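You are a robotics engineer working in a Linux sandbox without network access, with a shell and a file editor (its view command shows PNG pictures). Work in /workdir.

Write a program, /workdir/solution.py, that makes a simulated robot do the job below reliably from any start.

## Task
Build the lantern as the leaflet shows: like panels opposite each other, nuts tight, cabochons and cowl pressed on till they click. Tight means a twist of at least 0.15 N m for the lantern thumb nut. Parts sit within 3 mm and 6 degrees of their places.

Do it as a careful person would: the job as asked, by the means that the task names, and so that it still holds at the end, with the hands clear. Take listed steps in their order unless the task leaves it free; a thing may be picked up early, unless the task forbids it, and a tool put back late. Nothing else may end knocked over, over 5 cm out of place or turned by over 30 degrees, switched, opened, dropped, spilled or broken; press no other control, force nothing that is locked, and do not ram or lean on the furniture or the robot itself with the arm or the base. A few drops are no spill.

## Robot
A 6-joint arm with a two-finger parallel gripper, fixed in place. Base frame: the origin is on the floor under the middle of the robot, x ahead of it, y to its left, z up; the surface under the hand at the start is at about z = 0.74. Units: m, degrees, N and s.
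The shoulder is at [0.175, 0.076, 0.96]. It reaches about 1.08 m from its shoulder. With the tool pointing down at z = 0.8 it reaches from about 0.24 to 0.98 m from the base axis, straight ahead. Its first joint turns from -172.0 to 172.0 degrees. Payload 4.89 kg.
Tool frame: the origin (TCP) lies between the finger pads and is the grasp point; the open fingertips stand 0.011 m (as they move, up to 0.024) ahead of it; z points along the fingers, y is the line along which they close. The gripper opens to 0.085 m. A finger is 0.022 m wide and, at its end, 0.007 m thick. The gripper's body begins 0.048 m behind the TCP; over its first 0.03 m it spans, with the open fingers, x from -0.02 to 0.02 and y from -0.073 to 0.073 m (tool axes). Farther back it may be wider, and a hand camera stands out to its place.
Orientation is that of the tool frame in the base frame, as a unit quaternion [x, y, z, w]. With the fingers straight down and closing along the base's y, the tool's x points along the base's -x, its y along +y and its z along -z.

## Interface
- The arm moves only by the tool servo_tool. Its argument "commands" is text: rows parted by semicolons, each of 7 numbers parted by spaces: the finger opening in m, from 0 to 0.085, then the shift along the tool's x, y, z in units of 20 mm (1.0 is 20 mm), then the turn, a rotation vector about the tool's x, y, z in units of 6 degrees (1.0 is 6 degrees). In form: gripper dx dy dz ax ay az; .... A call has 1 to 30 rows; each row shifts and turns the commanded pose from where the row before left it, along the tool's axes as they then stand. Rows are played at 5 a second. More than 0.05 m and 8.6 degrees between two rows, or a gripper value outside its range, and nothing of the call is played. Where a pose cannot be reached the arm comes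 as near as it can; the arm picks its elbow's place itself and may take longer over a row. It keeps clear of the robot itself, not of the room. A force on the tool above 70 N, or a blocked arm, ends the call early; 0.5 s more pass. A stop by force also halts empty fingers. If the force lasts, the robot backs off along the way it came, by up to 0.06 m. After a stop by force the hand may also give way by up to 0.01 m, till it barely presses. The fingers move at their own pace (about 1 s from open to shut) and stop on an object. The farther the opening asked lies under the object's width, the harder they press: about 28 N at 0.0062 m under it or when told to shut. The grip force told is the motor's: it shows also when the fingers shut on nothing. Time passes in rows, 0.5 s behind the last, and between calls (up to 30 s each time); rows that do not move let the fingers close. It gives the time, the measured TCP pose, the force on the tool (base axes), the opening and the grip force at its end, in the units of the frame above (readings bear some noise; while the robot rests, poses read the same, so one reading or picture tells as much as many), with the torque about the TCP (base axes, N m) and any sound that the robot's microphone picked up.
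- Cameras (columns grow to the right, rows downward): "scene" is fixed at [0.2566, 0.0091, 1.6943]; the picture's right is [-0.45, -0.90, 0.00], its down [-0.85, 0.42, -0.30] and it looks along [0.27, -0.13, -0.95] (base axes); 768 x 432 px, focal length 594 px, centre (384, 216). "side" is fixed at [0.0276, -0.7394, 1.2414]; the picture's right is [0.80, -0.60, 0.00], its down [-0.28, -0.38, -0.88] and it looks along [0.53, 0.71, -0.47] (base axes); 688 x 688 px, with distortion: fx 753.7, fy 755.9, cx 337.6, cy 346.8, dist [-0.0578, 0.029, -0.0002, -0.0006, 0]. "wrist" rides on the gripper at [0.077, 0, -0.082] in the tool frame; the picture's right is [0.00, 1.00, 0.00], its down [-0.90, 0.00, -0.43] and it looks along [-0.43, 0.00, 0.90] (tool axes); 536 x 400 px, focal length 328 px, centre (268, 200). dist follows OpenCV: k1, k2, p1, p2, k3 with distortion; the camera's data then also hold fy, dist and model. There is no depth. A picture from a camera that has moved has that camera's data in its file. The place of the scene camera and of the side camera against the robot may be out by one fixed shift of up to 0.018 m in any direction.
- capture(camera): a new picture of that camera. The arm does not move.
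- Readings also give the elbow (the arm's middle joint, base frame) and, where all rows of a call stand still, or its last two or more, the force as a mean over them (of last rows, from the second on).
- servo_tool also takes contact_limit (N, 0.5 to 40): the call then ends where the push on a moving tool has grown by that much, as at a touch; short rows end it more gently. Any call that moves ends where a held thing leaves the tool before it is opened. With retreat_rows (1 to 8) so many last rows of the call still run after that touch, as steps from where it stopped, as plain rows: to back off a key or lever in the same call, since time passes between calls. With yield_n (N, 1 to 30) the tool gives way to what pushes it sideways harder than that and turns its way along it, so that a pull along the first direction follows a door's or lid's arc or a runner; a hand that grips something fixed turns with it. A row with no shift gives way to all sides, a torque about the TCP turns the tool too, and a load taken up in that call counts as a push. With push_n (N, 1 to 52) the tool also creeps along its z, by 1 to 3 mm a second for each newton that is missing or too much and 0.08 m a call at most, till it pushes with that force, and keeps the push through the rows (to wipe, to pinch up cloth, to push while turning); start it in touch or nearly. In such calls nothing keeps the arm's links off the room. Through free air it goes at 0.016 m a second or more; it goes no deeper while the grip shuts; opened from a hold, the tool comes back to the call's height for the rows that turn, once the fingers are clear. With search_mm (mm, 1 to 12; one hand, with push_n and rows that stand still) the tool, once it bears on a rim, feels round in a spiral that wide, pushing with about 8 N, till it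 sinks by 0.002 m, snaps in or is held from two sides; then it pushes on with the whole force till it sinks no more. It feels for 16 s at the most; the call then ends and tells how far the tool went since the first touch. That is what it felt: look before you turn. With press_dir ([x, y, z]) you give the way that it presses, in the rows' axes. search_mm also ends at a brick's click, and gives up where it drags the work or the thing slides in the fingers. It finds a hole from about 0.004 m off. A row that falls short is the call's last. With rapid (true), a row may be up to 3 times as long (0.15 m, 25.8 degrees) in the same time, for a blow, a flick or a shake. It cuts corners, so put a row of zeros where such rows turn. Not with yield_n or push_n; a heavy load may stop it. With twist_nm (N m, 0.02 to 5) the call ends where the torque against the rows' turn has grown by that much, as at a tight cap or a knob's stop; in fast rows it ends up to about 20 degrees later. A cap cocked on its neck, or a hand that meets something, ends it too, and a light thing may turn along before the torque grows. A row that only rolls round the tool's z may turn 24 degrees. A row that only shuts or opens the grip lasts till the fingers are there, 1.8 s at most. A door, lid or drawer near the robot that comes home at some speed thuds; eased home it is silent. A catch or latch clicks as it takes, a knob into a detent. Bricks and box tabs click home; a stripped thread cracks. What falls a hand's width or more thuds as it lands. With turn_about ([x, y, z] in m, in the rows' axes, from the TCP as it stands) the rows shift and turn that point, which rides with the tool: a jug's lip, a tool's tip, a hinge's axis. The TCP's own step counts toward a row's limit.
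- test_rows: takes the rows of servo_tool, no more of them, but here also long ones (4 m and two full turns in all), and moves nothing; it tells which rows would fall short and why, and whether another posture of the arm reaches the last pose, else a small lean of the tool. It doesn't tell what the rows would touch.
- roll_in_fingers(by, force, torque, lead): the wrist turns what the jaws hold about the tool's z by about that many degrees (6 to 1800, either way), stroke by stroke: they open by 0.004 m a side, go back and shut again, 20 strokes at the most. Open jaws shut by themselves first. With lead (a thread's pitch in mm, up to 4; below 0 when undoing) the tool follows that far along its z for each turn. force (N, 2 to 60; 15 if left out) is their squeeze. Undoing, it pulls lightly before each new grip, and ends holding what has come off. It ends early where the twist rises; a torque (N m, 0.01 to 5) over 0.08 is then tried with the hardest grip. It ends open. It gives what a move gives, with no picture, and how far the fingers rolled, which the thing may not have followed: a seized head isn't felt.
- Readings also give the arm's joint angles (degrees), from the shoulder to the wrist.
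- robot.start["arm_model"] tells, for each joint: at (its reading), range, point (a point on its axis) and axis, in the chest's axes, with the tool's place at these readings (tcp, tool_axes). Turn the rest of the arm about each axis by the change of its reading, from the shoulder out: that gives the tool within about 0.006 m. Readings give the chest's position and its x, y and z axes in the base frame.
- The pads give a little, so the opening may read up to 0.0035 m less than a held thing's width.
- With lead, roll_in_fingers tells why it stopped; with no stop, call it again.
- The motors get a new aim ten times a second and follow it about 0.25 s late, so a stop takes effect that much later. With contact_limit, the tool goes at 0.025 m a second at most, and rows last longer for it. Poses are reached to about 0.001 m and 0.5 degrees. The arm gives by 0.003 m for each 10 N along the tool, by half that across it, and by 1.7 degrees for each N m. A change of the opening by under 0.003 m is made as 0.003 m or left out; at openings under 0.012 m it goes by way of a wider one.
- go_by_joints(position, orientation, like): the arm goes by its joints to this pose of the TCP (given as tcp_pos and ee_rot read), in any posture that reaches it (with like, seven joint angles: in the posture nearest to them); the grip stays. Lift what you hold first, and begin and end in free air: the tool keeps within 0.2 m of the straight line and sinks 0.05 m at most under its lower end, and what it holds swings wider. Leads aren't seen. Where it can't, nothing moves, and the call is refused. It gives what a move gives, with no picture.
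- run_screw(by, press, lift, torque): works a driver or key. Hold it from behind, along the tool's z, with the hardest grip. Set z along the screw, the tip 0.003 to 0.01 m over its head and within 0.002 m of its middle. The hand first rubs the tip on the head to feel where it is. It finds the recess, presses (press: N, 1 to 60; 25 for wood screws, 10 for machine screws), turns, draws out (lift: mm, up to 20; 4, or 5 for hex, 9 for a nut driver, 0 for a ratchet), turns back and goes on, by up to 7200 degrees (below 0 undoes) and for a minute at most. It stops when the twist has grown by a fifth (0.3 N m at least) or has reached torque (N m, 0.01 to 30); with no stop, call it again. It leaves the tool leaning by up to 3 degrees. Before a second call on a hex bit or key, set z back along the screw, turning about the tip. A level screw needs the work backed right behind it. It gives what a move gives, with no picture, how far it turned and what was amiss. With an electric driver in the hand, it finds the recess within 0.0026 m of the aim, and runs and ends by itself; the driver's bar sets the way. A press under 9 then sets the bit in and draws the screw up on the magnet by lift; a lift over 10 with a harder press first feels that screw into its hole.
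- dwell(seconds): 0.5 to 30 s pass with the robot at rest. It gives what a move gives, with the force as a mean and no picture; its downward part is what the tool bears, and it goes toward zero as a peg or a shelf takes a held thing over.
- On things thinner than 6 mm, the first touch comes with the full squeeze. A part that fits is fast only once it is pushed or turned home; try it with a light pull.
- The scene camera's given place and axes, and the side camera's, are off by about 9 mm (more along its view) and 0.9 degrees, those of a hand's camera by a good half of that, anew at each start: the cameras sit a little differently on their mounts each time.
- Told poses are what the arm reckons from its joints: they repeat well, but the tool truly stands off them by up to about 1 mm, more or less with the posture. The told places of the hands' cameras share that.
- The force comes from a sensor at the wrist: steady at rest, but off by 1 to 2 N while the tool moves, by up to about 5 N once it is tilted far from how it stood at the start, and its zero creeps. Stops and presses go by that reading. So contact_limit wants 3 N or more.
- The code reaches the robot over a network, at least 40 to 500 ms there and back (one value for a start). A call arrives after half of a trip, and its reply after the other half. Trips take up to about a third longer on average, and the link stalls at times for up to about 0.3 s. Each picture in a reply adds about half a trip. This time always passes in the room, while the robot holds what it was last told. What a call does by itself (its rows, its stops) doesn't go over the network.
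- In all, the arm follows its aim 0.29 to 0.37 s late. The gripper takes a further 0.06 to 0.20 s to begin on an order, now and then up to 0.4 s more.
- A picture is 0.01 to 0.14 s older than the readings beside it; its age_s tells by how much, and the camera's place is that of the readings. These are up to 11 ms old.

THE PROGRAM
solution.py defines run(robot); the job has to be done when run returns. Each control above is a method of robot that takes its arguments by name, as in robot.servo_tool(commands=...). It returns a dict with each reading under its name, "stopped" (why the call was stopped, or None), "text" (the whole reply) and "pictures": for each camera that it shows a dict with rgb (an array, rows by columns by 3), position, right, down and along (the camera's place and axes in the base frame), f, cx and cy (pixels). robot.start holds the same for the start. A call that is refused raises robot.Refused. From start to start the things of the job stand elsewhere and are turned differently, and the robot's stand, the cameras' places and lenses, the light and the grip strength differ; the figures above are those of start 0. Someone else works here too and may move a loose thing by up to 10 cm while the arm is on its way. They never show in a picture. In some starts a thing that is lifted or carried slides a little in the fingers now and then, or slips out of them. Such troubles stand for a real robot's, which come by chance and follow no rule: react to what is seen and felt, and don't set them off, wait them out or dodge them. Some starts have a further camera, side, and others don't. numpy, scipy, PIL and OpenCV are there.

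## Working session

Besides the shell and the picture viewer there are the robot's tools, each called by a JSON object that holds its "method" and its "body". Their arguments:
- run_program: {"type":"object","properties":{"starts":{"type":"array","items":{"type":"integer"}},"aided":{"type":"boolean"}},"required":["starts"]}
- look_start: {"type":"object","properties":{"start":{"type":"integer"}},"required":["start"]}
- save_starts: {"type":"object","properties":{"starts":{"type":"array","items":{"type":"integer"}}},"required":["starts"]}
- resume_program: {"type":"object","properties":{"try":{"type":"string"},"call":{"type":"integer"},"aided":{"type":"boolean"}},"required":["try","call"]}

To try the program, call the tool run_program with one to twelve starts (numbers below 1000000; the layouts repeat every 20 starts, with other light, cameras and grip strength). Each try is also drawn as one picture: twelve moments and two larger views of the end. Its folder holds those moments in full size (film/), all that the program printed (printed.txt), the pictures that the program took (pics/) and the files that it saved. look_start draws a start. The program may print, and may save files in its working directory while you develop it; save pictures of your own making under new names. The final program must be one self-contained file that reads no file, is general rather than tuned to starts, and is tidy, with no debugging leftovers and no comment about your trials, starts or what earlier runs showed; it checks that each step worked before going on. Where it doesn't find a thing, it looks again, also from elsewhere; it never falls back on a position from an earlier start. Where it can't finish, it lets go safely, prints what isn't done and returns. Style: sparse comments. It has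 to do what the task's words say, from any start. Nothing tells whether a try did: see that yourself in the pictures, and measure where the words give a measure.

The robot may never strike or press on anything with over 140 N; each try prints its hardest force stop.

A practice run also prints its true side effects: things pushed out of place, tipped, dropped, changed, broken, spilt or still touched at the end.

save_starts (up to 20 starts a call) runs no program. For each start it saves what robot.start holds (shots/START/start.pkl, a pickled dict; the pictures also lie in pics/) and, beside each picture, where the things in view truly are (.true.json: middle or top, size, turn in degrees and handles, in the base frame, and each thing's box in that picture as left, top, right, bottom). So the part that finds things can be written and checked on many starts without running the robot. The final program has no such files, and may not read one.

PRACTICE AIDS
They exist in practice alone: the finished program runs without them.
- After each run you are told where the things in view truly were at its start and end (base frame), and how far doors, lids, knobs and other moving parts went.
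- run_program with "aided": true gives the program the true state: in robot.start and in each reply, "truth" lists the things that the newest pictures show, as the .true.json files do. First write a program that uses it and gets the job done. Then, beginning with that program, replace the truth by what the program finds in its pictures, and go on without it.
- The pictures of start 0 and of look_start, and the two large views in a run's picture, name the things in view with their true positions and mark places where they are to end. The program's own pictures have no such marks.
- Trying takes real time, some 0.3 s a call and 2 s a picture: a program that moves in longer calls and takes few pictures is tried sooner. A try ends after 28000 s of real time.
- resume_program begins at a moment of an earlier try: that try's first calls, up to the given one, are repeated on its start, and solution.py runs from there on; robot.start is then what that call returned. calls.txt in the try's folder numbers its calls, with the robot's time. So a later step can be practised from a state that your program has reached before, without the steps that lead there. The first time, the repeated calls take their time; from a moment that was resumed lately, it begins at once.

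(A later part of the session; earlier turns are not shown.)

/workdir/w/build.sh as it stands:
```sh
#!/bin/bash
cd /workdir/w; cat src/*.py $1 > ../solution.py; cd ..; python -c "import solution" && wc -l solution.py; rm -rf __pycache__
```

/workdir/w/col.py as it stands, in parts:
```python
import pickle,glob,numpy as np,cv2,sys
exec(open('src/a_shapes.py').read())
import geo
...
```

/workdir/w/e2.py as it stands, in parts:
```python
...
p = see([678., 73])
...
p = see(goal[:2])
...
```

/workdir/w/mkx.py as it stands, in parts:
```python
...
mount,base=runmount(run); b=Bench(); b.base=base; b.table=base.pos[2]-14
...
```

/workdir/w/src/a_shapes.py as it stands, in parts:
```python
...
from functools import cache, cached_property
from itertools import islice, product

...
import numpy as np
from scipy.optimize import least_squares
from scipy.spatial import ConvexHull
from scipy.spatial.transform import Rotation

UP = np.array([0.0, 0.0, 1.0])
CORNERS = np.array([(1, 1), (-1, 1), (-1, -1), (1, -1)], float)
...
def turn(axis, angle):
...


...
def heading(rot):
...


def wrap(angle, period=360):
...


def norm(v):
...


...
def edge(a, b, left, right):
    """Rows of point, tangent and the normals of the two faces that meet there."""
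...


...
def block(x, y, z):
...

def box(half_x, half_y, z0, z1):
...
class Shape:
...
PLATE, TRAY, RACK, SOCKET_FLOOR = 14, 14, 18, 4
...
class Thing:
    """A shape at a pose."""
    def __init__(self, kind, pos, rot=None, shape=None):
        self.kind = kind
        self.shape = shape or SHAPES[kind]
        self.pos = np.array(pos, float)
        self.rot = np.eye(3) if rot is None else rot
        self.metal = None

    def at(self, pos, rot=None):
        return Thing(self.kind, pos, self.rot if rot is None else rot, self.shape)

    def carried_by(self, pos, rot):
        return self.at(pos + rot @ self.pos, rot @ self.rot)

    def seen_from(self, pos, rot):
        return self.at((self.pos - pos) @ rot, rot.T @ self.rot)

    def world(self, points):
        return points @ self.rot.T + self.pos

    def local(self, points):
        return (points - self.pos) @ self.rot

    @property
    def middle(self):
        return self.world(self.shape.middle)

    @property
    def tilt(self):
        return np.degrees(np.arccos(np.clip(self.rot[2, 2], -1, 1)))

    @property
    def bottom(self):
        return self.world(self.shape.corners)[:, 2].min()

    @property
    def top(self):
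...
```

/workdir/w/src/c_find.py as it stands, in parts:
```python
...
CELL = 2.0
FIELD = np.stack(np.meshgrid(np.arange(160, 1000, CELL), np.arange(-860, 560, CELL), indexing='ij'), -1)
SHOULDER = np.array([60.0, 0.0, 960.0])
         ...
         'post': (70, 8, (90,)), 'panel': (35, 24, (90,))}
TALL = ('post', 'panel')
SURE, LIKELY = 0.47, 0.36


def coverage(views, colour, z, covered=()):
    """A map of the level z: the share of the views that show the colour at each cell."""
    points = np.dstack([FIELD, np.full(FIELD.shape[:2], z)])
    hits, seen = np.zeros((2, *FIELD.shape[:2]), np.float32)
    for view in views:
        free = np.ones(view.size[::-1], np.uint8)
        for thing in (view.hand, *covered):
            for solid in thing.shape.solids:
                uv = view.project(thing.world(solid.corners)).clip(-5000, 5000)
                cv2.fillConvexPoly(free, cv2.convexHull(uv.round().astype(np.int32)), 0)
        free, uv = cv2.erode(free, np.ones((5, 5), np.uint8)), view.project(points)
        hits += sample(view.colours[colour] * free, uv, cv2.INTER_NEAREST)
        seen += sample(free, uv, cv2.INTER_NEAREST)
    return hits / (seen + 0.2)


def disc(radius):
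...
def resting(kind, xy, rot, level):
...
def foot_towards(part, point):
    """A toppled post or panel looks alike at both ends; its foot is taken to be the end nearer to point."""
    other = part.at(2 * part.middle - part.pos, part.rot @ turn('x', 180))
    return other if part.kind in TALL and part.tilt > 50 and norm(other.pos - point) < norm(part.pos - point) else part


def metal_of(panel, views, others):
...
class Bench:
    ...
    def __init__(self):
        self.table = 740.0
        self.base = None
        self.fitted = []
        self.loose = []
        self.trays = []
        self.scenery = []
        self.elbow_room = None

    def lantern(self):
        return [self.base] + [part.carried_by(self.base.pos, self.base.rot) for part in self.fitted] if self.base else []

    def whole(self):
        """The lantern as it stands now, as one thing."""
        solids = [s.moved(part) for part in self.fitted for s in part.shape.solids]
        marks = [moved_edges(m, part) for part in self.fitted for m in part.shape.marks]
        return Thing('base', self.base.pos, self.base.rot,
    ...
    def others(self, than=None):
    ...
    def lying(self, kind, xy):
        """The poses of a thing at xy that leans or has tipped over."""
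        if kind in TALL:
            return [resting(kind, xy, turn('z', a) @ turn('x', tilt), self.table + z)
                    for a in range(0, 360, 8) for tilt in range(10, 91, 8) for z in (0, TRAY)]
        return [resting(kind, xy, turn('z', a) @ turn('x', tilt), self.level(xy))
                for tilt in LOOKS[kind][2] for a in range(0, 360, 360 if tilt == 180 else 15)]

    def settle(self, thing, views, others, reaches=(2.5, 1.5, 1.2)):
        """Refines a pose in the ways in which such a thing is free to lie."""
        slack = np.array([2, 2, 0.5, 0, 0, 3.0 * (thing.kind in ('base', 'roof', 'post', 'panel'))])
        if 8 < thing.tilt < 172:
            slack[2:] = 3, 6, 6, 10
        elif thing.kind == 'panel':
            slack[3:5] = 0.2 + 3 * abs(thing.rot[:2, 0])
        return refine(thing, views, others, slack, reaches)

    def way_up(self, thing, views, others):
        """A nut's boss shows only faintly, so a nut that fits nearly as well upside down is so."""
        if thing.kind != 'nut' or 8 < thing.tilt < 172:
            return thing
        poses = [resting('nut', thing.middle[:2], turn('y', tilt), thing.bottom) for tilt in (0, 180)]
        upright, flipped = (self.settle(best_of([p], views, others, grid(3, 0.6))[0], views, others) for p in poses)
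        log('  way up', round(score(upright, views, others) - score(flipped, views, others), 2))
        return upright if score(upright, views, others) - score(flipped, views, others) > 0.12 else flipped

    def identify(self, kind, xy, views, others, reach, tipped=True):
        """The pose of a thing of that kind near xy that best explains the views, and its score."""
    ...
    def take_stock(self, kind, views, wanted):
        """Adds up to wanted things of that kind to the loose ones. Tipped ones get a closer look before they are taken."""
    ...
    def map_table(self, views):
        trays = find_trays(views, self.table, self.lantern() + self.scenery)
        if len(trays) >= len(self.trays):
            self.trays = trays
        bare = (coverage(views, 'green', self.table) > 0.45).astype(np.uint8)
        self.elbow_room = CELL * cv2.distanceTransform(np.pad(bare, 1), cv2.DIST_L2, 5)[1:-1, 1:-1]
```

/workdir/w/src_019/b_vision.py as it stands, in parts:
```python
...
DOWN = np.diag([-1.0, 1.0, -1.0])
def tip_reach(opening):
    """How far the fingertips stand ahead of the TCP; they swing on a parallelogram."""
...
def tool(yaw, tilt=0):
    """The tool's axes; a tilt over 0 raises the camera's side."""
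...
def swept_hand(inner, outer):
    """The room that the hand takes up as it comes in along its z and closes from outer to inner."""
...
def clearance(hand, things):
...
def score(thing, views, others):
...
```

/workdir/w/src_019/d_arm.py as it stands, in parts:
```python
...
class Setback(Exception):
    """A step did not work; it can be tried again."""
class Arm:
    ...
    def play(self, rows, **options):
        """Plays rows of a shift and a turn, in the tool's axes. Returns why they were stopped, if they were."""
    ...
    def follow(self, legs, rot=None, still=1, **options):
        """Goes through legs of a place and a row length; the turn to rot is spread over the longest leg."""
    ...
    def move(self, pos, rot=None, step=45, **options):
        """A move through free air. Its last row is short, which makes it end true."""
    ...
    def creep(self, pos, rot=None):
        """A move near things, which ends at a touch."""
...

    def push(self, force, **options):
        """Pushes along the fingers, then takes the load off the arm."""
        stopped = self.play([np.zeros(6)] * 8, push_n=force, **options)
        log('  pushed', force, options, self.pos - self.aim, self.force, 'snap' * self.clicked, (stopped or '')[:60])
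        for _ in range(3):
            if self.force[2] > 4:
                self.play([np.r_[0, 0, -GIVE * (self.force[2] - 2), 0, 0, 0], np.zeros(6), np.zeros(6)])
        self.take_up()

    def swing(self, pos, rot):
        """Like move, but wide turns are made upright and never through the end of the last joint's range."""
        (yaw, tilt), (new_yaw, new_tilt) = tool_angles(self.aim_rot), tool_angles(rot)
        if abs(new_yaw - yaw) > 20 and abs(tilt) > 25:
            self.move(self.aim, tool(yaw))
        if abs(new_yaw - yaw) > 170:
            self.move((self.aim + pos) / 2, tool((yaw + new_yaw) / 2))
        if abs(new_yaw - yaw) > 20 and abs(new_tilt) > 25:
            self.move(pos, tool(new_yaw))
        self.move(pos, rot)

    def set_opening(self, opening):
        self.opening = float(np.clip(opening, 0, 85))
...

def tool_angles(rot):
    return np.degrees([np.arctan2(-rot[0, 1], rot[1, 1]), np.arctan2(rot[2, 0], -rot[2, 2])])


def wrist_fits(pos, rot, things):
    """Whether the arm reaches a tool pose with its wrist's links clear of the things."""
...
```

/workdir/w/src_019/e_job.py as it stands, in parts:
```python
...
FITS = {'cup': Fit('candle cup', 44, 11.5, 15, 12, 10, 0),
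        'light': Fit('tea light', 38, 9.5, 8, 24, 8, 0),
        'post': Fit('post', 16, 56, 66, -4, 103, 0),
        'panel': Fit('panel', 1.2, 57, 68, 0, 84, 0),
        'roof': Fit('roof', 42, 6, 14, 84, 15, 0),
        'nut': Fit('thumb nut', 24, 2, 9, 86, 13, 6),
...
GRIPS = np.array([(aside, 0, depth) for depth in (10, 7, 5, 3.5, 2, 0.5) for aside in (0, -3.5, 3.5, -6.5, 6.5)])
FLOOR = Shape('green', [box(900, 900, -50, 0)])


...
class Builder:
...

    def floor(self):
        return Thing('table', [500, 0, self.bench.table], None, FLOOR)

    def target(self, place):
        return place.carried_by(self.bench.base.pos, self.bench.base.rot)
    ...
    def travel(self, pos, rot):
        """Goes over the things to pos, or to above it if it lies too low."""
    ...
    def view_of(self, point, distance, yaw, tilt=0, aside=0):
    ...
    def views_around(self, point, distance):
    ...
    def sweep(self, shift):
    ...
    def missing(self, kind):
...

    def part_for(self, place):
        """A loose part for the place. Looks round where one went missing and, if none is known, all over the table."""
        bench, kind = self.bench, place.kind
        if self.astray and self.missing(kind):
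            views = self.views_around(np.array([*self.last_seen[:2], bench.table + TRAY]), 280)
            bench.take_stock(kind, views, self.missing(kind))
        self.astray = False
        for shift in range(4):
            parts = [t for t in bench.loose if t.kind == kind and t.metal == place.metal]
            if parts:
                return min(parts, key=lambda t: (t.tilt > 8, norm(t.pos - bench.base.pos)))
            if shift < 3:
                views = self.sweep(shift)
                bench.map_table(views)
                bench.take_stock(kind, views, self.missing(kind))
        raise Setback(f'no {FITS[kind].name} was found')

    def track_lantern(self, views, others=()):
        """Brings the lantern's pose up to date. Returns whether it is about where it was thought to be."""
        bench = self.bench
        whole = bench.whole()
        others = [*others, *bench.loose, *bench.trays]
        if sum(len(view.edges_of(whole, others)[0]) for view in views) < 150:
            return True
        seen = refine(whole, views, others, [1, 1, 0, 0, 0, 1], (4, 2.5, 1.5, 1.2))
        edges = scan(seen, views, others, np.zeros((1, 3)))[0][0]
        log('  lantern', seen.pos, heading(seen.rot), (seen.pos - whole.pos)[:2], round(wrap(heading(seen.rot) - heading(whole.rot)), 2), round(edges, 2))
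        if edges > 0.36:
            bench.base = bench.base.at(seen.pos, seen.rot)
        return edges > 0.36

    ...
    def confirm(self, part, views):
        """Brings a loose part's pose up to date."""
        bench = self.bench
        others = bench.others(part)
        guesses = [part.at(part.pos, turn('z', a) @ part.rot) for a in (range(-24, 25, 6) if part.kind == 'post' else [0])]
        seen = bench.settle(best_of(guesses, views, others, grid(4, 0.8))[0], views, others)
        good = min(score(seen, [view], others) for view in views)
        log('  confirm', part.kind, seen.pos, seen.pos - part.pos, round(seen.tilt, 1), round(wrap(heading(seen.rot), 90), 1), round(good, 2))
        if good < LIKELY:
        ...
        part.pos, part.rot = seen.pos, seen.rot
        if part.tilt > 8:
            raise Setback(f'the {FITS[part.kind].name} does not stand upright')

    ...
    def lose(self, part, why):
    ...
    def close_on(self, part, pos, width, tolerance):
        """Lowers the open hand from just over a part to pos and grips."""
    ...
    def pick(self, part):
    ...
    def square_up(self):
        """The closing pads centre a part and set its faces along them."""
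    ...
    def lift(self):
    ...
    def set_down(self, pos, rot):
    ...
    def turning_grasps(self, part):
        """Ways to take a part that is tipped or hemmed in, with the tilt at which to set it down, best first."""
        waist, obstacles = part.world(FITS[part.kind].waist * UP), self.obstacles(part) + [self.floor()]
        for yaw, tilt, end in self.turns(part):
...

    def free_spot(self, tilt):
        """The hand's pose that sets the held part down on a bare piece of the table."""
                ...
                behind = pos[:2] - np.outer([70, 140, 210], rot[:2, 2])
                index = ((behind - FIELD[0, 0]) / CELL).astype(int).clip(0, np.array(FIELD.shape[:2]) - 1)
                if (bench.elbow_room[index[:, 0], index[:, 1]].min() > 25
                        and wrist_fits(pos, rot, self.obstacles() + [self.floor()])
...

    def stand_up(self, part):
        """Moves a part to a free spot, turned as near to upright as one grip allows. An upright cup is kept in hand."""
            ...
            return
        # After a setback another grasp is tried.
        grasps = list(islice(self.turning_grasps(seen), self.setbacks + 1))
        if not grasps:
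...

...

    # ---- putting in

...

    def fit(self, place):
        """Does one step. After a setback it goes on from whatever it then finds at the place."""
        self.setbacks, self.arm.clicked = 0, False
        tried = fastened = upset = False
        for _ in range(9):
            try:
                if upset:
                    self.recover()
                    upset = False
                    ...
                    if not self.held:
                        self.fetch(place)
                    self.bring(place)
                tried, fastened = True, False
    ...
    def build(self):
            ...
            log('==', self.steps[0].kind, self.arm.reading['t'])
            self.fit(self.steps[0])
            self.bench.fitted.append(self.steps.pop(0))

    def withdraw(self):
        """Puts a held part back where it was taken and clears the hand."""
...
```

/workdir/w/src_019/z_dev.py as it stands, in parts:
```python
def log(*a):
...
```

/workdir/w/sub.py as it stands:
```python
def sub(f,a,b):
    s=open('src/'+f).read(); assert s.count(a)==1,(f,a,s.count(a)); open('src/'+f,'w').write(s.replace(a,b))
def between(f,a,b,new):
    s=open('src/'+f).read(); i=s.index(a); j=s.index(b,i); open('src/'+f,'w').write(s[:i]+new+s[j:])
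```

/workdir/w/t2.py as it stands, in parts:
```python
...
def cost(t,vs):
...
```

View /workdir/w/a.png

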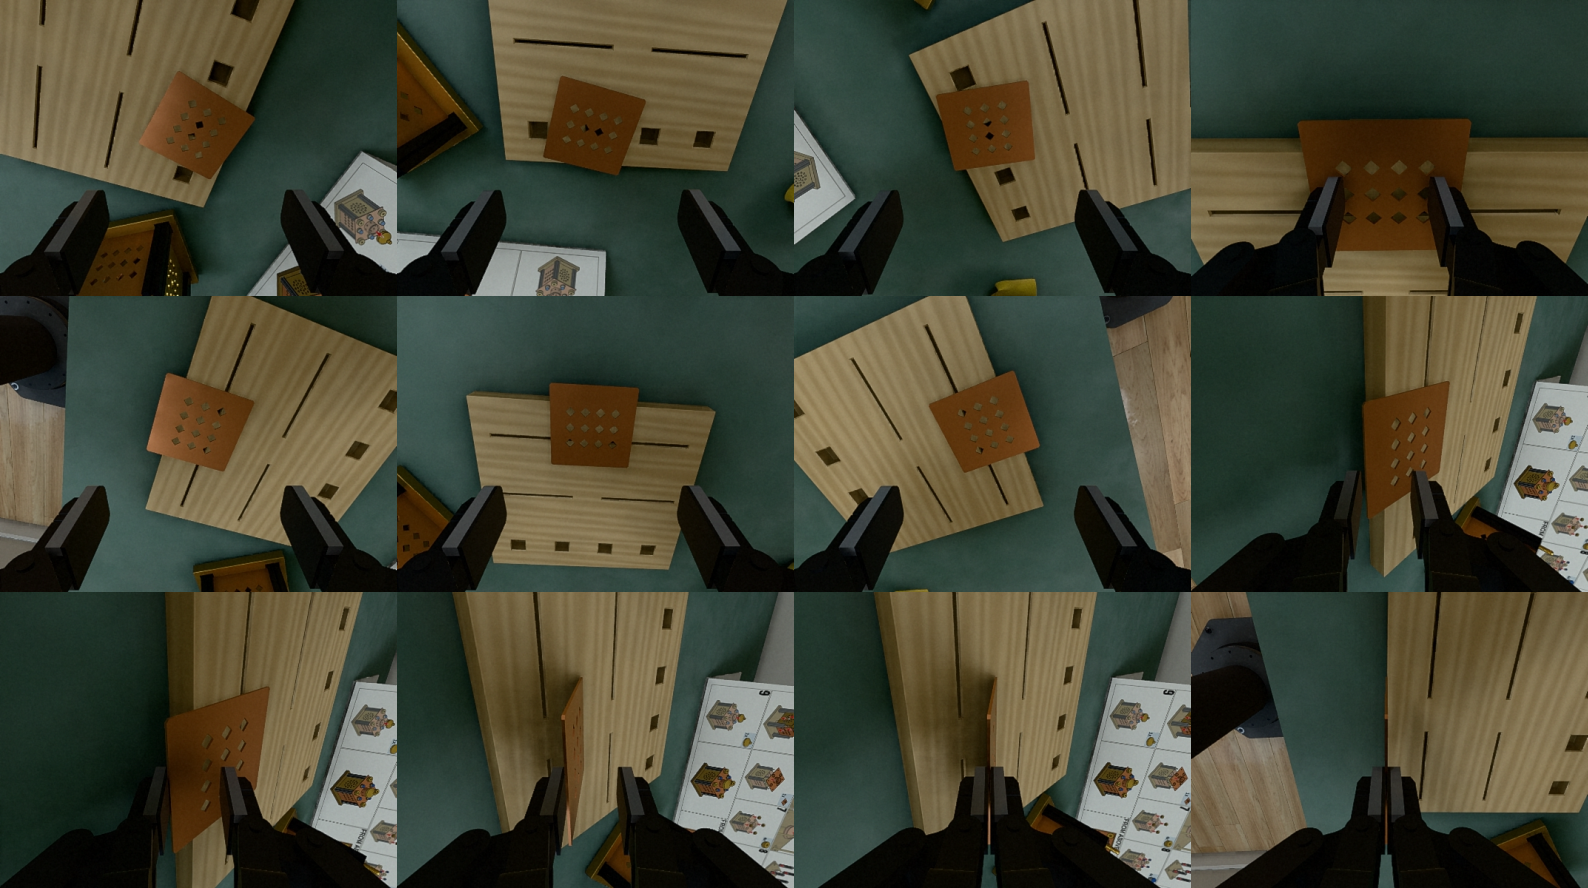

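```bash
cd /workdir/w && export OMP_NUM_THREADS=1 OPENBLAS_NUM_THREADS=1; python - <<'E'
from sub import *
# ---- shapes
sub('a_shapes.py',"from itertools import islice, product","from itertools import islice, product, takewhile")
sub('a_shapes.py',"from scipy.optimize import least_squares","from scipy.ndimage import grey_erosion\nfrom scipy.optimize import least_squares")
sub('a_shapes.py',"from scipy.spatial.transform import Rotation\n","from scipy.spatial.transform import Rotation\nfrom scipy.stats import siegelslopes\n")
sub('a_shapes.py',"""        self.metal = None

    def at(self, pos, rot=None):
        return Thing(self.kind, pos, self.rot if rot is None else rot, self.shape)
""","""        self.metal = None
        self.doubtful = False

    def at(self, pos, rot=None):
        return Thing(self.kind, pos, self.rot if rot is None else rot, self.shape)

    def spun(self, axis, angle):
        \"\"\"The thing turned about one of its own axes through its middle.\"\"\"
        rot = self.rot @ turn(axis, angle)
        return self.at(self.middle - rot @ self.shape.middle, rot)
""")
sub('a_shapes.py',"""    @property
    def bottom(self):""","""    @property
    def upright(self):
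        return self.tilt < 8 and (self.kind != 'panel' or abs(self.rot[2, 0]) < 0.05)

    @property
    def bottom(self):""")
# ---- finding
sub('c_find.py',"""def coverage(views""","""def cell_of(xy):
    index = ((xy - FIELD[0, 0]) / CELL).round().astype(int).clip(0, np.array(FIELD.shape[:2]) - 1)
    return index[..., 0], index[..., 1]


def footprint(things, above):
    \"\"\"A map of the cells under the things that rise above a height.\"\"\"
    mask = np.zeros(FIELD.shape[:2], np.uint8)
    for corners in (thing.world(solid.corners) for thing in things for solid in thing.shape.solids):
        if corners[:, 2].max() > above:
            cells = ((corners[:, :2] - FIELD[0, 0]) / CELL).round().astype(np.int32)
            cv2.fillConvexPoly(mask, cv2.convexHull(cells[:, ::-1].copy()), 1)
    return mask > 0


def depth_in(mask):
    return CELL * cv2.distanceTransform(np.pad(mask.astype(np.uint8), 1), cv2.DIST_L2, 5)[1:-1, 1:-1]


def coverage(views""")
sub('c_find.py',"    other = part.at(2 * part.middle - part.pos, part.rot @ turn('x', 180))\n","    other = part.spun('x', 180)\n")
sub('c_find.py',"""        self.elbow_room = None

""","""        self.elbow_room = None
        self.front = None

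    def top(self):
        \"\"\"The table top. Till its front edge has been looked for, it is taken to reach back past the robot.\"\"\"
        x, yaw = self.front or (-400, 0)
        return Thing('table', [x, 0, self.table], turn('z', yaw), TABLE)

""")
sub('c_find.py',"TALL = ('post', 'panel')\n","TALL = ('post', 'panel')\nTABLE = Shape('green', [block((0, 1500), (-900, 900), (-50, 0))])\n")
sub('c_find.py',"for z in (0, TRAY)]","for z in (0, RACK)]")
sub('c_find.py',"""        if 8 < thing.tilt < 172:
            slack[2:]""","""        if not thing.upright and thing.tilt < 172:
            slack[2:]""")
between('c_find.py',"    def way_up(self","        poses = [resting('nut'",'''    def way_up(self, thing, views, others):
        """Settles the near ties: a fallen panel is almost square, and a nut's boss shows only faintly."""
        if thing.kind == 'panel' and not thing.upright:
            poses = [self.settle(thing.spun('y', a), views, others, (4, 2.5, 1.5, 1.2)) for a in (0, 90)]
            best = max(poses, key=lambda pose: score(pose, views, others))
            return best.spun('x', 180 * (best.tilt > 90))
        if thing.kind != 'nut' or 8 < thing.tilt < 172:
            return thing
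''')
between('c_find.py',"        bare = (coverage(views, 'green', self.table)","\n\n\n" if False else "        self.elbow_room = CELL","")
s=open('src/c_find.py').read(); i=s.index("        self.elbow_room = CELL")
open('src/c_find.py','w').write(s[:i]+'''        self.elbow_room = depth_in(coverage(views, 'green', self.table) > 0.45)

    def map_front(self, views):
        bare = coverage(views, 'green', self.table) > 0.45
        self.elbow_room = depth_in(bare | (self.elbow_room > 0))
        bare = cv2.morphologyEx(bare.astype(np.uint8), cv2.MORPH_OPEN, disc(12))
        seen = bare.any(0)
        if seen.sum() > 100:
            slope, x = siegelslopes(FIELD[bare.argmax(0)[seen], 0, 0], FIELD[0, seen, 1])
            self.front = x, -np.degrees(np.arctan(slope))


# ---------------------------------------------------------------- sliding a fallen panel

STRIDE, NOTCH = 4, 7.5
LENGTH, OVERHANG = 83, 21
PRESS_POINTS = np.array([(x, 0, LENGTH / 2 + z) for x in range(-26, 27, 13) for z in range(-28, 29, 14)])


def flat_panel(x, y, yaw, level):
    return resting('panel', np.array([x, y]), turn('z', yaw + 90) @ turn('x', 90), level)


def overhangs(support):
    """The poses (x, y, yaw) of a flat panel with an end out over a side of the support."""
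    for angle in (0, 90, 180, 270):
        rot, corners = support.rot @ turn('z', angle), support.shape.corners @ turn('z', angle)
        for y in np.arange(corners[:, 1].min() + 32, corners[:, 1].max() - 32, 16):
            xy = (support.pos + rot @ [corners[:, 0].max() + OVERHANG - LENGTH / 2, y, 0])[:2]
            if norm(FIELD[cell_of(xy)] - xy) < CELL:
                yield *xy, heading(rot)


def slide_path(start, goals, blocked, footing):
    """The cheapest way over a lattice of poses from start to one of the goals, which are priced, and each step's cost."""
    i, j = cell_of(start[:2])
    lattice = np.s_[i % STRIDE::STRIDE, j % STRIDE::STRIDE]
    around = np.stack(np.meshgrid(*[np.arange(-64, 65, CELL)] * 2, indexing='ij'), -1)
    shapes = [(abs(around @ turn('z', yaw)[:2, :2]) < [45, 43]).all(-1) for yaw in start[2] + np.arange(0, 180, NOTCH)]
    costs = np.array([cv2.filter2D(blocked.astype(np.float32), -1, shape.astype(np.float32))[lattice].clip(0)
                      for shape in shapes]) + 8 * (15 - footing[lattice]).clip(0)
    unit = np.array([STRIDE * CELL, STRIDE * CELL, NOTCH])
    costs, origin = np.moveaxis(costs, 0, -1), np.array([i // STRIDE, j // STRIDE, 0])

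    def node(pose):
        return tuple((origin + ((pose - start) / unit).round().astype(int)) % costs.shape)

    ends = {node(goal): goal for goal in goals}
    to_go = np.full(costs.shape, 1e9)
    for end, goal in ends.items():
        to_go[end] = costs[end] + goals[goal]
    moves = np.array(list(product((-1, 0, 1), repeat=3)))
    for _ in range(130):
        to_go = np.minimum(to_go, costs + grey_erosion(to_go, structure=-norm(moves).reshape(3, 3, 3), mode='wrap'))
    path = [start]
    while node(path[-1]) not in ends and len(path) < 130:
        path.append(path[-1] + unit * min(moves, key=lambda m: to_go[node(path[-1] + unit * m)] + norm(m) + 1e9 * (not m.any())))
    if node(path[-1]) in ends:
        path.append(path[-1] + wrap(ends[node(path[-1])] - path[-1], 180))
    return np.array(path), np.array([costs[node(pose)] for pose in path])


''')
# ---- arm
between('d_arm.py',"    def push(self","        log('  pushed'",'''    def push(self, force, rows=np.zeros((6, 6)), **options):
        """Pushes along the fingers through the rows, then takes the load off the arm."""
        stopped = self.play([*rows, np.zeros(6), np.zeros(6)], push_n=force, **options)
''')
between('d_arm.py',"        (yaw, tilt), (new_yaw","        self.move(pos, rot)\n\n    def set_opening",'''        yaw, new_yaw = tool_yaw(self.aim_rot), tool_yaw(rot)
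        if abs(new_yaw - yaw) > 20 and self.aim_rot[2, 2] > -0.9:
            self.move(self.aim, tool(yaw))
        if abs(new_yaw - yaw) > 170:
            self.move((self.aim + pos) / 2, tool((yaw + new_yaw) / 2))
        if abs(new_yaw - yaw) > 20 and rot[2, 2] > -0.9:
            self.move(pos, tool(new_yaw))
''')
sub('d_arm.py',"def tool_angles(rot):","def tool_yaw(rot):\n    return np.degrees(np.arctan2(-rot[0, 1], rot[1, 1]))\n\n\ndef tool_angles(rot):")
import re
for f in ('d_arm.py','e_job.py'):
    s=open('src/'+f).read(); s=re.sub(r'tool_angles\(([^()]*)\)\[0\]',r'tool_yaw(\1)',s); open('src/'+f,'w').write(s)
# ---- job
sub('e_job.py',"FLOOR = Shape('green', [box(900, 900, -50, 0)])\n","")
sub('e_job.py',"""    def floor(self):
        return Thing('table', [500, 0, self.bench.table], None, FLOOR)

""","")
s=open('src/e_job.py').read().replace('self.floor()','self.bench.top()'); open('src/e_job.py','w').write(s)
between('e_job.py',"    def part_for(self","    def track_lantern",'''    def look_for(self, kind, views):
        known = len(self.bench.loose)
        self.bench.take_stock(kind, views, self.missing(kind))
        for part in self.bench.loose[known:]:
            part.doubtful = kind == 'panel'

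    def part_for(self, place):
        """The loose part to take next. Looks round where one went missing and, if none is known, all over the table."""
        bench, kind = self.bench, place.kind

        def rank(part):
            away = norm((part.middle - bench.base.pos)[:2])
            return away > 75, not (part.upright and self.grasps(part)), part.upright, part.metal != place.metal, away

        if self.astray and self.missing(kind):
            self.look_for(kind, self.views_around(np.array([*self.last_seen[:2], bench.table + TRAY]), 280))
        self.astray = False
        for shift in range(4):
            parts = [t for t in bench.loose if any((t.kind, t.metal) == (kind, s.metal) for s in self.steps if s.kind == kind)]
            if parts:
                return min(parts, key=rank)
            if shift < 3:
                views = self.sweep(shift)
                bench.map_table(views)
                self.look_for(kind, views)
        raise Setback(f'no {FITS[kind].name} was found')

''')
sub('e_job.py',"""        if part.tilt > 8:
            raise Setback(f'the {FITS[part.kind].name} does not""","""        if not part.upright:
            raise Setback(f'the {FITS[part.kind].name} does not""")
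sub('e_job.py',"""                index = ((behind - FIELD[0, 0]) / CELL).astype(int).clip(0, np.array(FIELD.shape[:2]) - 1)
                if (bench.elbow_room[index[:, 0], index[:, 1]].min() > 25""","""                if (bench.elbow_room[cell_of(behind)].min() > 25""")
between('e_job.py',"    def stand_up(self","        # After a setback another grasp",'''    def close_look(self, part):
        """The part as it shows from near by and from three sides."""
        bench = self.bench
        views = self.views_around(part.middle, 200)
        bench.loose.remove(part)
        seen, good = bench.identify(part.kind, part.middle[:2], views, bench.others(), 14 if part.kind == 'panel' else 6)
        log('  close look', seen and seen.middle, seen and seen.tilt, seen and seen.rot[2], good)
        if good < LIKELY:
            self.lose(part, 'is not where it was')
        seen = foot_towards(seen, self.last_seen)
        seen.metal = metal_of(seen, views, bench.others()) if part.kind == 'panel' else None
        bench.loose.append(seen)
        return seen

    def stand_up(self, part):
        """Moves a part to a free spot, turned as near to upright as one grip allows. An upright cup is kept in hand."""
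        arm = self.arm
''')
between('e_job.py',"        grasps = list(islice(self.turning_grasps(seen)","    # ---- putting in",'''        grasps = list(islice(self.turning_grasps(part), self.setbacks + 1))
        if not grasps:
            raise Setback(f'there is no room to take the {FITS[part.kind].name}')
        pos, rot, width, end = grasps[-1]
        arm.opening = width + 8
        self.travel(pos, rot)
        arm.creep(pos + (part.top - part.bottom + 8) * UP, rot)
        self.close_on(part, pos, width, 4)
        if part.kind == 'cup' and self.held.carried_by(pos, DOWN).tilt < 8:
            self.square_up()
        else:
            self.lift()
            self.set_down(*self.free_spot(end))

    # ---- fallen panels

    def face_grasps(self, panel, obstacles):
        """Ways to take a panel by its faces at an end, which the lower finger raises till the panel lies along the pads.

        Each is the TCP's places from under the end up to the grip, the hand's axes, its opening and the raised panel.
        """
        ends = [p.spun('z', 180 * (p.rot[2, 1] < 0)) for p in (panel, panel.spun('x', 180))]
        for rise, depth, end in product((0, 15, 30, 45), (22, 13, 8), ends):
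            stages = [end.at(end.pos, end.rot @ turn('x', -a)) for a in range(0, rise + 1, 5)]
            raised, opening = stages[-1], round(14 + depth * np.tan(np.radians(rise)))
            if raised.tilt > 50:
                continue
            grips = [stage.world(LENGTH * UP) + (tip_reach(opening) - depth) * raised.rot[:, 2] for stage in stages]
            way = [grip + (opening / 2 - 3) * (rise > 0) * raised.rot[:, 1] for grip in grips] + grips[-1:]
            for rot in sorted((raised.rot @ turn('z', a) @ DOWN for a in (0, 180)), key=lambda r: abs(tool_yaw(r))):
                if (norm((way[0] - 270 * rot[:, 2] - SHOULDER)[:2]) > 290
                        and all(wrist_fits(pos, rot, obstacles) for pos in (way[0], way[-1]))
                        and all(clearance(Thing('hand', pos, rot, swept_hand(opening, opening)), obstacles) > 1
                                for pos in (way[0], way[-1]))):
                    yield way, rot, opening, raised

    def scoop(self, panel, way, rot, opening, raised):
        arm = self.arm
        arm.opening = opening
        log('  scoop', way[0], len(way), tool_yaw(rot), opening, raised.tilt)
        self.travel(way[0] - 32 * rot[:, 2], rot)
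        arm.creep(way[0] - 32 * rot[:, 2], rot)
        blocked = arm.follow([(way[0], 3)], contact_limit=5) or arm.follow([(pos, 10) for pos in way[:-1]])
        if not blocked:
            arm.opening = 0
            arm.follow([(way[-1], 5)], still=4)
        log('  scooped', blocked, arm.width, arm.force, arm.pos - way[-1])
        if not 0.5 < arm.width < 3:
            arm.set_opening(opening)
            arm.move(arm.aim - 32 * rot[:, 2], step=8)
            self.lose(panel, 'did not come between the fingers')
        self.bench.loose.remove(panel)
        self.held, self.held_width, self.taken_at = raised.seen_from(way[-1], rot), arm.width, (way[-1], rot)
        self.square_up()

    def support_of(self, panel):
        """The tray on to which the panel can be pressed flat, or else the table."""
        bench = self.bench
        for tray in sorted(bench.trays, key=lambda t: -t.pos[2]):
            if panel.top > tray.pos[2] - 2 and depth_in(footprint([tray], 0))[cell_of(panel.world(PRESS_POINTS)[:, :2])].max() > 8:
                return tray
        near = FIELD[bench.elbow_room > 20][:, 0].min()
        bench.map_front([self.view_of(np.array([near, y, bench.table]), 350, 0, -25) for y in (300, -40, -380)])
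        log('  front', bench.front)
        return bench.top()

    def plan_slide(self, panel, support):
        """The point at which to press on the panel, and its poses till it lies flat or, if it does, to an edge."""
        bench, level = self.bench, support.pos[2]
        obstacles = self.obstacles(panel) + [bench.top()]
        ground, blocked = footprint([support], 0), footprint(obstacles, level + 2)
        if support.kind == 'table':
            blocked |= depth_in((bench.elbow_room == 0) & (depth_in(ground) > 8)) > 4
        footing, goals = depth_in(ground & ~blocked), {}
        for pose in overhangs(support):
            for way, rot, _, _ in islice(self.face_grasps(flat_panel(*pose, level), obstacles), 1):
                goals[pose] = 40 * (bench.elbow_room[cell_of((way[0] - 150 * rot[:, 2])[:2])] < 30)
        if not goals:
            raise Setback('there is no edge to slide the panel to')
        along = panel.rot if abs(panel.rot[2, 0]) < abs(panel.rot[2, 2]) else panel.rot @ turn('y', 90)
        yaw = heading(along) + 90 * (along is panel.rot)
        path, costs = slide_path(np.array([*panel.middle[:2], yaw]), goals, blocked, footing)
        points = panel.world(PRESS_POINTS)
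        press = points[np.argmax(footing[cell_of(points[:, :2])].clip(0, 15) - 0.15 * points[:, 2] - 0.05 * norm(points - panel.middle))]
        flat = abs(panel.rot[2, 1]) > 0.995 and norm(press - panel.middle) < 1
        log('  plan', support.kind, level, flat, len(goals), press, path[0], path[-1], costs.round())
        return press, path if flat else path[:np.argmax(costs < 5) + 4], flat

    def slide(self, panel):
        """Drags a fallen panel with the fingertips."""
        arm, support = self.arm, self.support_of(panel)
        press, path, flat = self.plan_slide(panel, support)
        level, opening = support.pos[2], 44 if flat else 16
        obstacles = [t for t in self.obstacles(panel) if t.top > level + 2]
        spins = path[:, 2] - path[0, 2]
        places = [[x, y, level + tip_reach(opening)] + turn('z', spin) @ ((press - panel.middle) * [1, 1, 0])
                  for (x, y, _), spin in zip(path, spins)]

        def is_clear(pose):
            return wrist_fits(*pose, self.bench.scenery) and clearance(Thing('hand', *pose, swept_hand(opening, opening)), obstacles) > 3

        poses = max((list(takewhile(is_clear, zip(places, map(tool, yaw + spins))))
                     for yaw in sorted(range(-150, 151, 15), key=lambda yaw: abs(yaw + spins[-1] / 2))), key=len)
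        log('  slide', len(poses), len(path), poses and tool_yaw(poses[0][1]))
        if len(poses) < 2:
            raise Setback('there is no room to slide the panel')
        pos, rot = poses[0]
        arm.opening = opening
        self.travel(pos, rot)
        arm.creep(pos + (panel.top - level + 8) * UP, rot)
        arm.follow([(pos - 3 * UP, 1.5)], contact_limit=4)
        arm.push(6, [[*(b - a) @ axes, 0, 0, -spin] for (a, axes), (b, _), spin in zip(poses, poses[1:], np.diff(spins))])
        arm.move(arm.aim + 20 * UP, step=10)
        moved = flat_panel(*path[len(poses) - 1], level)
        panel.pos, panel.rot = moved.pos, moved.rot

    def retrieve(self, panel):
        """Takes a fallen panel by its faces or, if it offers no end, slides it so that it will."""
        grasps = list(islice(self.face_grasps(panel, self.obstacles(panel) + [self.bench.top()]), self.setbacks + 1))
        if grasps:
            self.scoop(panel, *grasps[0])
        else:
            self.slide(panel)

    def fetch(self):
        """Takes a part for the next step. The panels may go in in any order, so the one taken decides the place."""
        place = self.steps[0]
        for _ in range(8):
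            part = self.part_for(place)
            if part.doubtful or not (part.upright and self.grasps(part)):
                part = self.close_look(part)
            if part.upright and self.grasps(part):
                self.pick(part)
            elif part.kind == 'panel':
                self.retrieve(part)
            else:
                self.stand_up(part)
            if self.held:
                place = next((s for s in self.steps if (s.kind, s.metal) == (part.kind, part.metal)), place)
                self.steps.sort(key=lambda step: step is not place)
                return self.lift()
        raise Setback(f'the {FITS[place.kind].name} would not stand upright')

''')
sub('e_job.py',"""    def fit(self, place):
        \"\"\"Does one step.""","""    def fit(self):
        \"\"\"Does the next step.""")
sub('e_job.py',"""        for _ in range(9):
            try:
""","""        for _ in range(9):
            place = self.steps[0]
            try:
""")
sub('e_job.py',"""                        self.fetch(place)
""","""                        self.fetch()
                        place = self.steps[0]
""")
sub('e_job.py',"self.fit(self.steps[0])","self.fit()")
E
./build.sh; python - <<'E'
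s=open('/workdir/w/mkx.py').read()
print('elbow_room' in s)
E
cat > e3.py <<'E'
B.last_seen, B.astray = np.array([660., 73, 759]), True
B.fit(); b.fitted.append(B.steps.pop(0)); B.withdraw()
E
python mkx.py 019_start46 9 e3.py && ./build.sh x_res.py
```

```text
1801 solution.py
True
1815 solution.py
```

{"method": "resume_program", "body": {"try": "019_start46", "call": 217}}

```text
start 46: the program crashed; ended at 454 s after 15 calls; force stops 0; side effects: tl panel4 is still touched; picture: runs/024_start46/film.png
truly, at the start (base frame, m): lantern base middle [0.657, -0.122, 0.796], turned 119.0 degrees; grooved post middle [0.689, 0.183, 0.788], turned -94.0 degrees; grooved post middle [0.686, 0.129, 0.788], turned -94.0 degrees; grooved post middle [0.682, 0.075, 0.788], turned -94.0 degrees; grooved post middle [0.679, 0.021, 0.788], turned -94.0 degrees; brass lantern panel middle [0.538, 0.168, 0.785], turned -94.0 degrees; brass lantern panel middle [0.601, 0.05, 0.785], turned -94.0 degrees; copper lantern panel middle [0.531, 0.054, 0.785], turned -94.0 degrees; copper lantern panel middle [0.608, 0.164, 0.785], turned -94.0 degrees; candle cup middle [0.642, -0.438, 0.754], turned -90.0 degrees; tea light middle [0.72, -0.438, 0.762], turned -90.0 degrees; lantern roof middle [0.688, -0.312, 0.765], turned -90.0 degrees; lantern thumb nut middle [0.578, -0.264, 0.761], turned -90.0 degrees; resin cabochon middle [0.512, -0.315, 0.762], turned -90.0 degrees; lantern thumb nut middle [0.52, -0.466, 0.761], turned 175.0 degrees; resin cabochon middle [0.512, -0.362, 0.762], turned -90.0 degrees
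truly, at the end (base frame, m): lantern base middle [0.657, -0.122, 0.796], turned 119.0 degrees; grooved post middle [0.718, -0.139, 0.794], turned -61.0 degrees; grooved post middle [0.64, -0.183, 0.794], turned -61.0 degrees; grooved post middle [0.596, -0.104, 0.794], turned -59.0 degrees; grooved post middle [0.674, -0.06, 0.794], turned -61.0 degrees; brass lantern panel middle [0.617, -0.143, 0.795], turned -61.0 degrees; brass lantern panel middle [0.696, -0.099, 0.795], turned -61.0 degrees; copper lantern panel middle [0.634, -0.082, 0.795], turned -151.0 degrees; copper lantern panel middle [0.678, 0.073, 0.759], turned -106.0 degrees; candle cup middle [0.657, -0.121, 0.776], turned -90.0 degrees; tea light middle [0.657, -0.121, 0.786], turned -92.0 degrees; lantern roof middle [0.688, -0.312, 0.765], turned -90.0 degrees; lantern thumb nut middle [0.578, -0.264, 0.761], turned -90.0 degrees; resin cabochon middle [0.512, -0.315, 0.762], turned -90.0 degrees; lantern thumb nut middle [0.52, -0.466, 0.761], turned 175.0 degrees; resin cabochon middle [0.512, -0.362, 0.762], turned -90.0 degrees
Traceback (most recent call last):
  File "solution.py", line 1815, in run
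    B.fit(); b.fitted.append(B.steps.pop(0)); B.withdraw()
    ~~~~~^^
  File "solution.py", line 1754, in fit
    self.fetch()
    ~~~~~~~~~~^^
  File "solution.py", line 1623, in fetch
    self.retrieve(part)
    ~~~~~~~~~~~~~^^^^^^
  File "solution.py", line 1611, in retrieve
    self.slide(panel)
    ~~~~~~~~~~^^^^^^^
  File "solution.py", line 1600, in slide
    arm.push(6, [[*(b - a) @ axes, 0, 0, -spin] for (a, axes), (b, _), spin in zip(poses, poses[1:], np.diff(spins))])
    ~~~~~~~~^^^^^^^^^^^^^^^^^^^^^^^^^^^^^^^^^^^^^^^^^^^^^^^^^^^^^^^^^^^^^^^^^^^^^^^^^^^^^^^^^^^^^^^^^^^^^^^^^^^^^^^^^^
  File "solution.py", line 969, in push
    stopped = self.play([*rows, np.zeros(6), np.zeros(6)], push_n=force, **options)
  File "solution.py", line 905, in play
    text = ';'.join(' '.join(f'{x:.5f}' for x in (self.opening / 1000, *row[:3] / 20, *row[3:] / 6))
  File "solution.py", line 905, in <genexpr>
    text = ';'.join(' '.join(f'{x:.5f}' for x in (self.opening / 1000, *row[:3] / 20, *row[3:] / 6))
                                                                        ~~~~~~~~^~~~
TypeError: unsupported operand type(s) for /: 'list' and 'int'
```

```bash
cd /workdir/w && export OMP_NUM_THREADS=1 OPENBLAS_NUM_THREADS=1; cat ../runs/024_start46/log.txt; python - <<'E'
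from sub import *
sub('e_job.py',"[[*(b - a) @ axes, 0, 0, -spin] for","[np.r_[(b - a) @ axes, 0, 0, -spin] for")
E
./build.sh x_res.py
```

```text
look 85.0
look 85.0
look 85.0
  found panel [637.96  84.41 758.61] 89 0.85 True
look 85.0
look 85.0
look 85.0
  close look [677.91  72.86 759.74] 89.3 [-0.    1.    0.01] 0.82
  plan tray 758.48 True 15 [677.91  72.86 759.74] [677.91  72.86 163.88] [675.23 196.96  86.41] [0. 0. 0. 0. 0. 0. 0. 0. 0. 0. 0. 0. 0. 0. 0. 0. 0. 0.]
  slide 18 18 45.0
1815 solution.py
```

{"method": "resume_program", "body": {"try": "019_start46", "call": 217}}

```text
start 46: the program crashed; ended at 636 s after 86 calls; force stops 0; side effects: none; picture: runs/025_start46/film.png
truly, at the start (base frame, m): lantern base middle [0.657, -0.122, 0.796], turned 119.0 degrees; grooved post middle [0.689, 0.183, 0.788], turned -94.0 degrees; grooved post middle [0.686, 0.129, 0.788], turned -94.0 degrees; grooved post middle [0.682, 0.075, 0.788], turned -94.0 degrees; grooved post middle [0.679, 0.021, 0.788], turned -94.0 degrees; brass lantern panel middle [0.538, 0.168, 0.785], turned -94.0 degrees; brass lantern panel middle [0.601, 0.05, 0.785], turned -94.0 degrees; copper lantern panel middle [0.531, 0.054, 0.785], turned -94.0 degrees; copper lantern panel middle [0.608, 0.164, 0.785], turned -94.0 degrees; candle cup middle [0.642, -0.438, 0.754], turned -90.0 degrees; tea light middle [0.72, -0.438, 0.762], turned -90.0 degrees; lantern roof middle [0.688, -0.312, 0.765], turned -90.0 degrees; lantern thumb nut middle [0.578, -0.264, 0.761], turned -90.0 degrees; resin cabochon middle [0.512, -0.315, 0.762], turned -90.0 degrees; lantern thumb nut middle [0.52, -0.466, 0.761], turned 175.0 degrees; resin cabochon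 middle [0.512, -0.362, 0.762], turned -90.0 degrees
truly, at the end (base frame, m): lantern base middle [0.657, -0.122, 0.796], turned 119.0 degrees; grooved post middle [0.718, -0.139, 0.794], turned -58.0 degrees; grooved post middle [0.639, -0.183, 0.794], turned -62.0 degrees; grooved post middle [0.596, -0.104, 0.794], turned -60.0 degrees; grooved post middle [0.674, -0.06, 0.794], turned -61.0 degrees; brass lantern panel middle [0.617, -0.143, 0.795], turned -61.0 degrees; brass lantern panel middle [0.696, -0.099, 0.795], turned -61.0 degrees; copper lantern panel middle [0.634, -0.082, 0.795], turned -151.0 degrees; copper lantern panel middle [0.704, -0.189, 0.766], turned 39.0 degrees; candle cup middle [0.657, -0.121, 0.776], turned -89.0 degrees; tea light middle [0.657, -0.12, 0.786], turned -91.0 degrees; lantern roof middle [0.688, -0.312, 0.765], turned -90.0 degrees; lantern thumb nut middle [0.578, -0.264, 0.761], turned -90.0 degrees; resin cabochon middle [0.512, -0.315, 0.762], turned -90.0 degrees; lantern thumb nut middle [0.52, -0.466, 0.761], turned 175.0 degrees; resin cabochon middle [0.512, -0.362, 0.762], turned -90.0 degrees
Setback: the panel left the fingers
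Setback: the arm did not get there
Setback: the arm did not get there
Setback: the arm did not get there
Setback: the arm did not get there
Setback: the arm did not get there
Setback: the arm did not get there
Setback: the arm did not get there
Setback: the arm did not get there
Traceback (most recent call last):
  File "solution.py", line 1815, in run
    B.fit(); b.fitted.append(B.steps.pop(0)); B.withdraw()
    ~~~~~^^
  File "solution.py", line 1770, in fit
    raise Setback(f'the {FITS[place.kind].name} could not be fitted')
<run_path>.Setback: the panel could not be fitted
```

```bash
cd /workdir/w && export OMP_NUM_THREADS=1 OPENBLAS_NUM_THREADS=1; cat ../runs/025_start46/log.txt; cat > e3.py <<'E'
B.last_seen, B.astray = np.array([546., 120, 759]), True
B.fit(); b.fitted.append(B.steps.pop(0)); B.withdraw()
E
python mkx.py 019_start28 9 e3.py && ./build.sh x_res.py
```

```text
look 85.0
look 85.0
look 85.0
  found panel [638.02  84.37 759.05] 89 0.85 True
look 85.0
look 85.0
look 85.0
  close look [677.8   72.67 760.08] 89.57 [0.01 1.   0.01] 0.81
  plan tray 758.48 True 15 [677.8   72.67 760.08] [677.8   72.67 164.05] [675.23 196.96  86.41] [0. 0. 0. 0. 0. 0. 0. 0. 0. 0. 0. 0. 0. 0. 0. 0. 0. 0.]
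  slide 18 18 45.0
  pushed 6 {} [ -1.47 124.67   0.1 ] [1.8 0.4 4.1]  
look 85.0
look 85.0
look 85.0
  close look [674.68 196.27 759.92] 90.0 [0.01 1.   0.  ] 0.86
  scoop [675.2  238.08 775.08] 11 -1.29 27 45.0
  scooped None 1.6 [ 1.1 -0.7  3.1] [0.14 0.1  0.56]
  held [-0.    0.   93.94] 1.6 15.7
look 1.2
  lantern [ 656.61 -121.1   754.48] 29.32 [-0.04  0.6 ] 0.11 0.68
  over [ -0.84   0.34 108.38] [29.32  0.  ]
  lowered 93.9 [-0.32 -0.13] [-0.3 -0.1  0.4] stopped in row 8: the force on the tool changed by
look 1.2
  heard thud
  pushed 8 {'search_mm': 3} [ 1.38 -3.43 -0.4 ] [0.  0.8 0.2]  stopped in row 8: the held thing left the tool; the commande
  lowered -2.6 [ 1.1 -1. ] [0.4 0.  0. ] 
SETBACK the panel left the fingers 537.6 [ 680.7 -164.6  845.8] 0.0
look 60.8
  lantern [ 656.84 -121.35  754.48] 29.26 [ 0.23 -0.25] -0.05 0.66
  in place 13.5 0.22 0.18
look 85.0
look 85.0
look 85.0
  lantern [ 656.72 -121.48  754.48] 29.23 [-0.12 -0.12] -0.03 0.62
  in place 14.0 0.22 0.08
look 85.0
look 85.0
look 85.0
  found panel [ 732.31 -218.12  759.59] 78 0.72 True
look 85.0
look 85.0
look 85.0
  close look [ 703.86 -188.99  767.99] 77.9 [-0.43  0.88  0.21] 0.68
look 85.0
  MISSED [ -0.87 326.2    0.16] [-0.5  0.3 -0.3]
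  MISSED [ -0.87 326.2    0.16] [-0.3  0.4 -0.5]
SETBACK the arm did not get there 621.0 [245.6 286.2 921.7] 85.0
  MISSED [ 0.  0. -3.] [-0.6  0.6 -0.2]
  MISSED [ 0.  0. -3.] [-0.5  0.5 -0.2]
SETBACK the arm did not get there 623.2 [245.6 286.2 921.7] 85.0
  MISSED [ 0.  0. -3.] [-0.5  0.5 -0.3]
  MISSED [ 0.  0. -3.] [-0.2  0.5 -0.2]
SETBACK the arm did not get there 625.3 [245.6 286.2 921.7] 85.0
  MISSED [ 0.  0. -3.] [-0.4  0.6 -0.3]
  MISSED [ 0.  0. -3.] [-0.6  0.5 -0.1]
SETBACK the arm did not get there 627.4 [245.6 286.2 921.7] 85.0
  MISSED [ 0.  0. -3.] [-0.6  0.4 -0.4]
  MISSED [ 0.  0. -3.] [-0.3  0.3 -0.3]
SETBACK the arm did not get there 629.6 [245.6 286.2 921.7] 85.0
  MISSED [ 0.  0. -3.] [-0.3  0.4 -0.3]
  MISSED [ 0.  0. -3.] [-0.7  0.4 -0.3]
SETBACK the arm did not get there 631.7 [245.6 286.2 921.7] 85.0
  MISSED [ 0.  0. -3.] [-0.5  0.3 -0.4]
  MISSED [ 0.  0. -3.] [-0.4  0.5 -0.4]
SETBACK the arm did not get there 633.8 [245.6 286.2 921.7] 85.0
  MISSED [ 0.  0. -3.] [-0.5  0.4 -0.2]
  MISSED [ 0.  0. -3.] [-0.4  0.6 -0.3]
SETBACK the arm did not get there 636.0 [245.6 286.2 921.7] 85.0
1815 solution.py
```

{"method": "resume_program", "body": {"try": "019_start28", "call": 285}}

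```text
start 28: the program ran to its end; ended at 2239 s after 528 calls; force stops 0; side effects: none; picture: runs/026_start28/film.png
truly, at the start (base frame, m): lantern base middle [0.704, -0.262, 0.796], turned -119.0 degrees; grooved post middle [0.745, 0.04, 0.788], turned -96.0 degrees; grooved post middle [0.739, -0.014, 0.788], turned -96.0 degrees; grooved post middle [0.733, -0.068, 0.788], turned -96.0 degrees; grooved post middle [0.727, -0.121, 0.788], turned -96.0 degrees; brass lantern panel middle [0.593, 0.032, 0.785], turned -96.0 degrees; brass lantern panel middle [0.65, -0.089, 0.785], turned -96.0 degrees; copper lantern panel middle [0.58, -0.081, 0.785], turned -96.0 degrees; copper lantern panel middle [0.663, 0.025, 0.785], turned -96.0 degrees; candle cup middle [0.69, -0.586, 0.754], turned -89.0 degrees; tea light middle [0.768, -0.585, 0.762], turned -89.0 degrees; lantern roof middle [0.735, -0.46, 0.765], turned -89.0 degrees; lantern thumb nut middle [0.624, -0.413, 0.761], turned -89.0 degrees; resin cabochon middle [0.583, -0.484, 0.762], turned -11.0 degrees; lantern thumb nut middle [0.625, -0.467, 0.761], turned -89.0 degrees; resin cabochon middle [0.572, -0.526, 0.762], turned 71.0 degrees
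truly, at the end (base frame, m): lantern base middle [0.704, -0.263, 0.796], turned -118.0 degrees; grooved post middle [0.765, -0.245, 0.794], turned -121.0 degrees; grooved post middle [0.722, -0.324, 0.794], turned -116.0 degrees; grooved post middle [0.643, -0.281, 0.794], turned -119.0 degrees; grooved post middle [0.686, -0.202, 0.794], turned -119.0 degrees; brass lantern panel middle [0.683, -0.302, 0.795], turned -29.0 degrees; brass lantern panel middle [0.726, -0.223, 0.795], turned -29.0 degrees; copper lantern panel middle [0.744, -0.285, 0.795], turned 62.0 degrees; copper lantern panel middle [0.665, -0.242, 0.795], turned -119.0 degrees; candle cup middle [0.704, -0.263, 0.776], turned -88.0 degrees; tea light middle [0.705, -0.263, 0.786], turned -107.0 degrees; lantern roof middle [0.735, -0.46, 0.765], turned -89.0 degrees; lantern thumb nut middle [0.624, -0.413, 0.761], turned -89.0 degrees; resin cabochon middle [0.583, -0.484, 0.762], turned -11.0 degrees; lantern thumb nut middle [0.625, -0.467, 0.761], turned -89.0 degrees; resin cabochon middle [0.572, -0.526, 0.762], turned 71.0 degrees
Setback: the panel would not stand upright
Setback: the panel would not stand upright
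Setback: the panel would not stand upright
Setback: stopped in row 3: the held thing left the tool; the commanded pose is now the measured one
```

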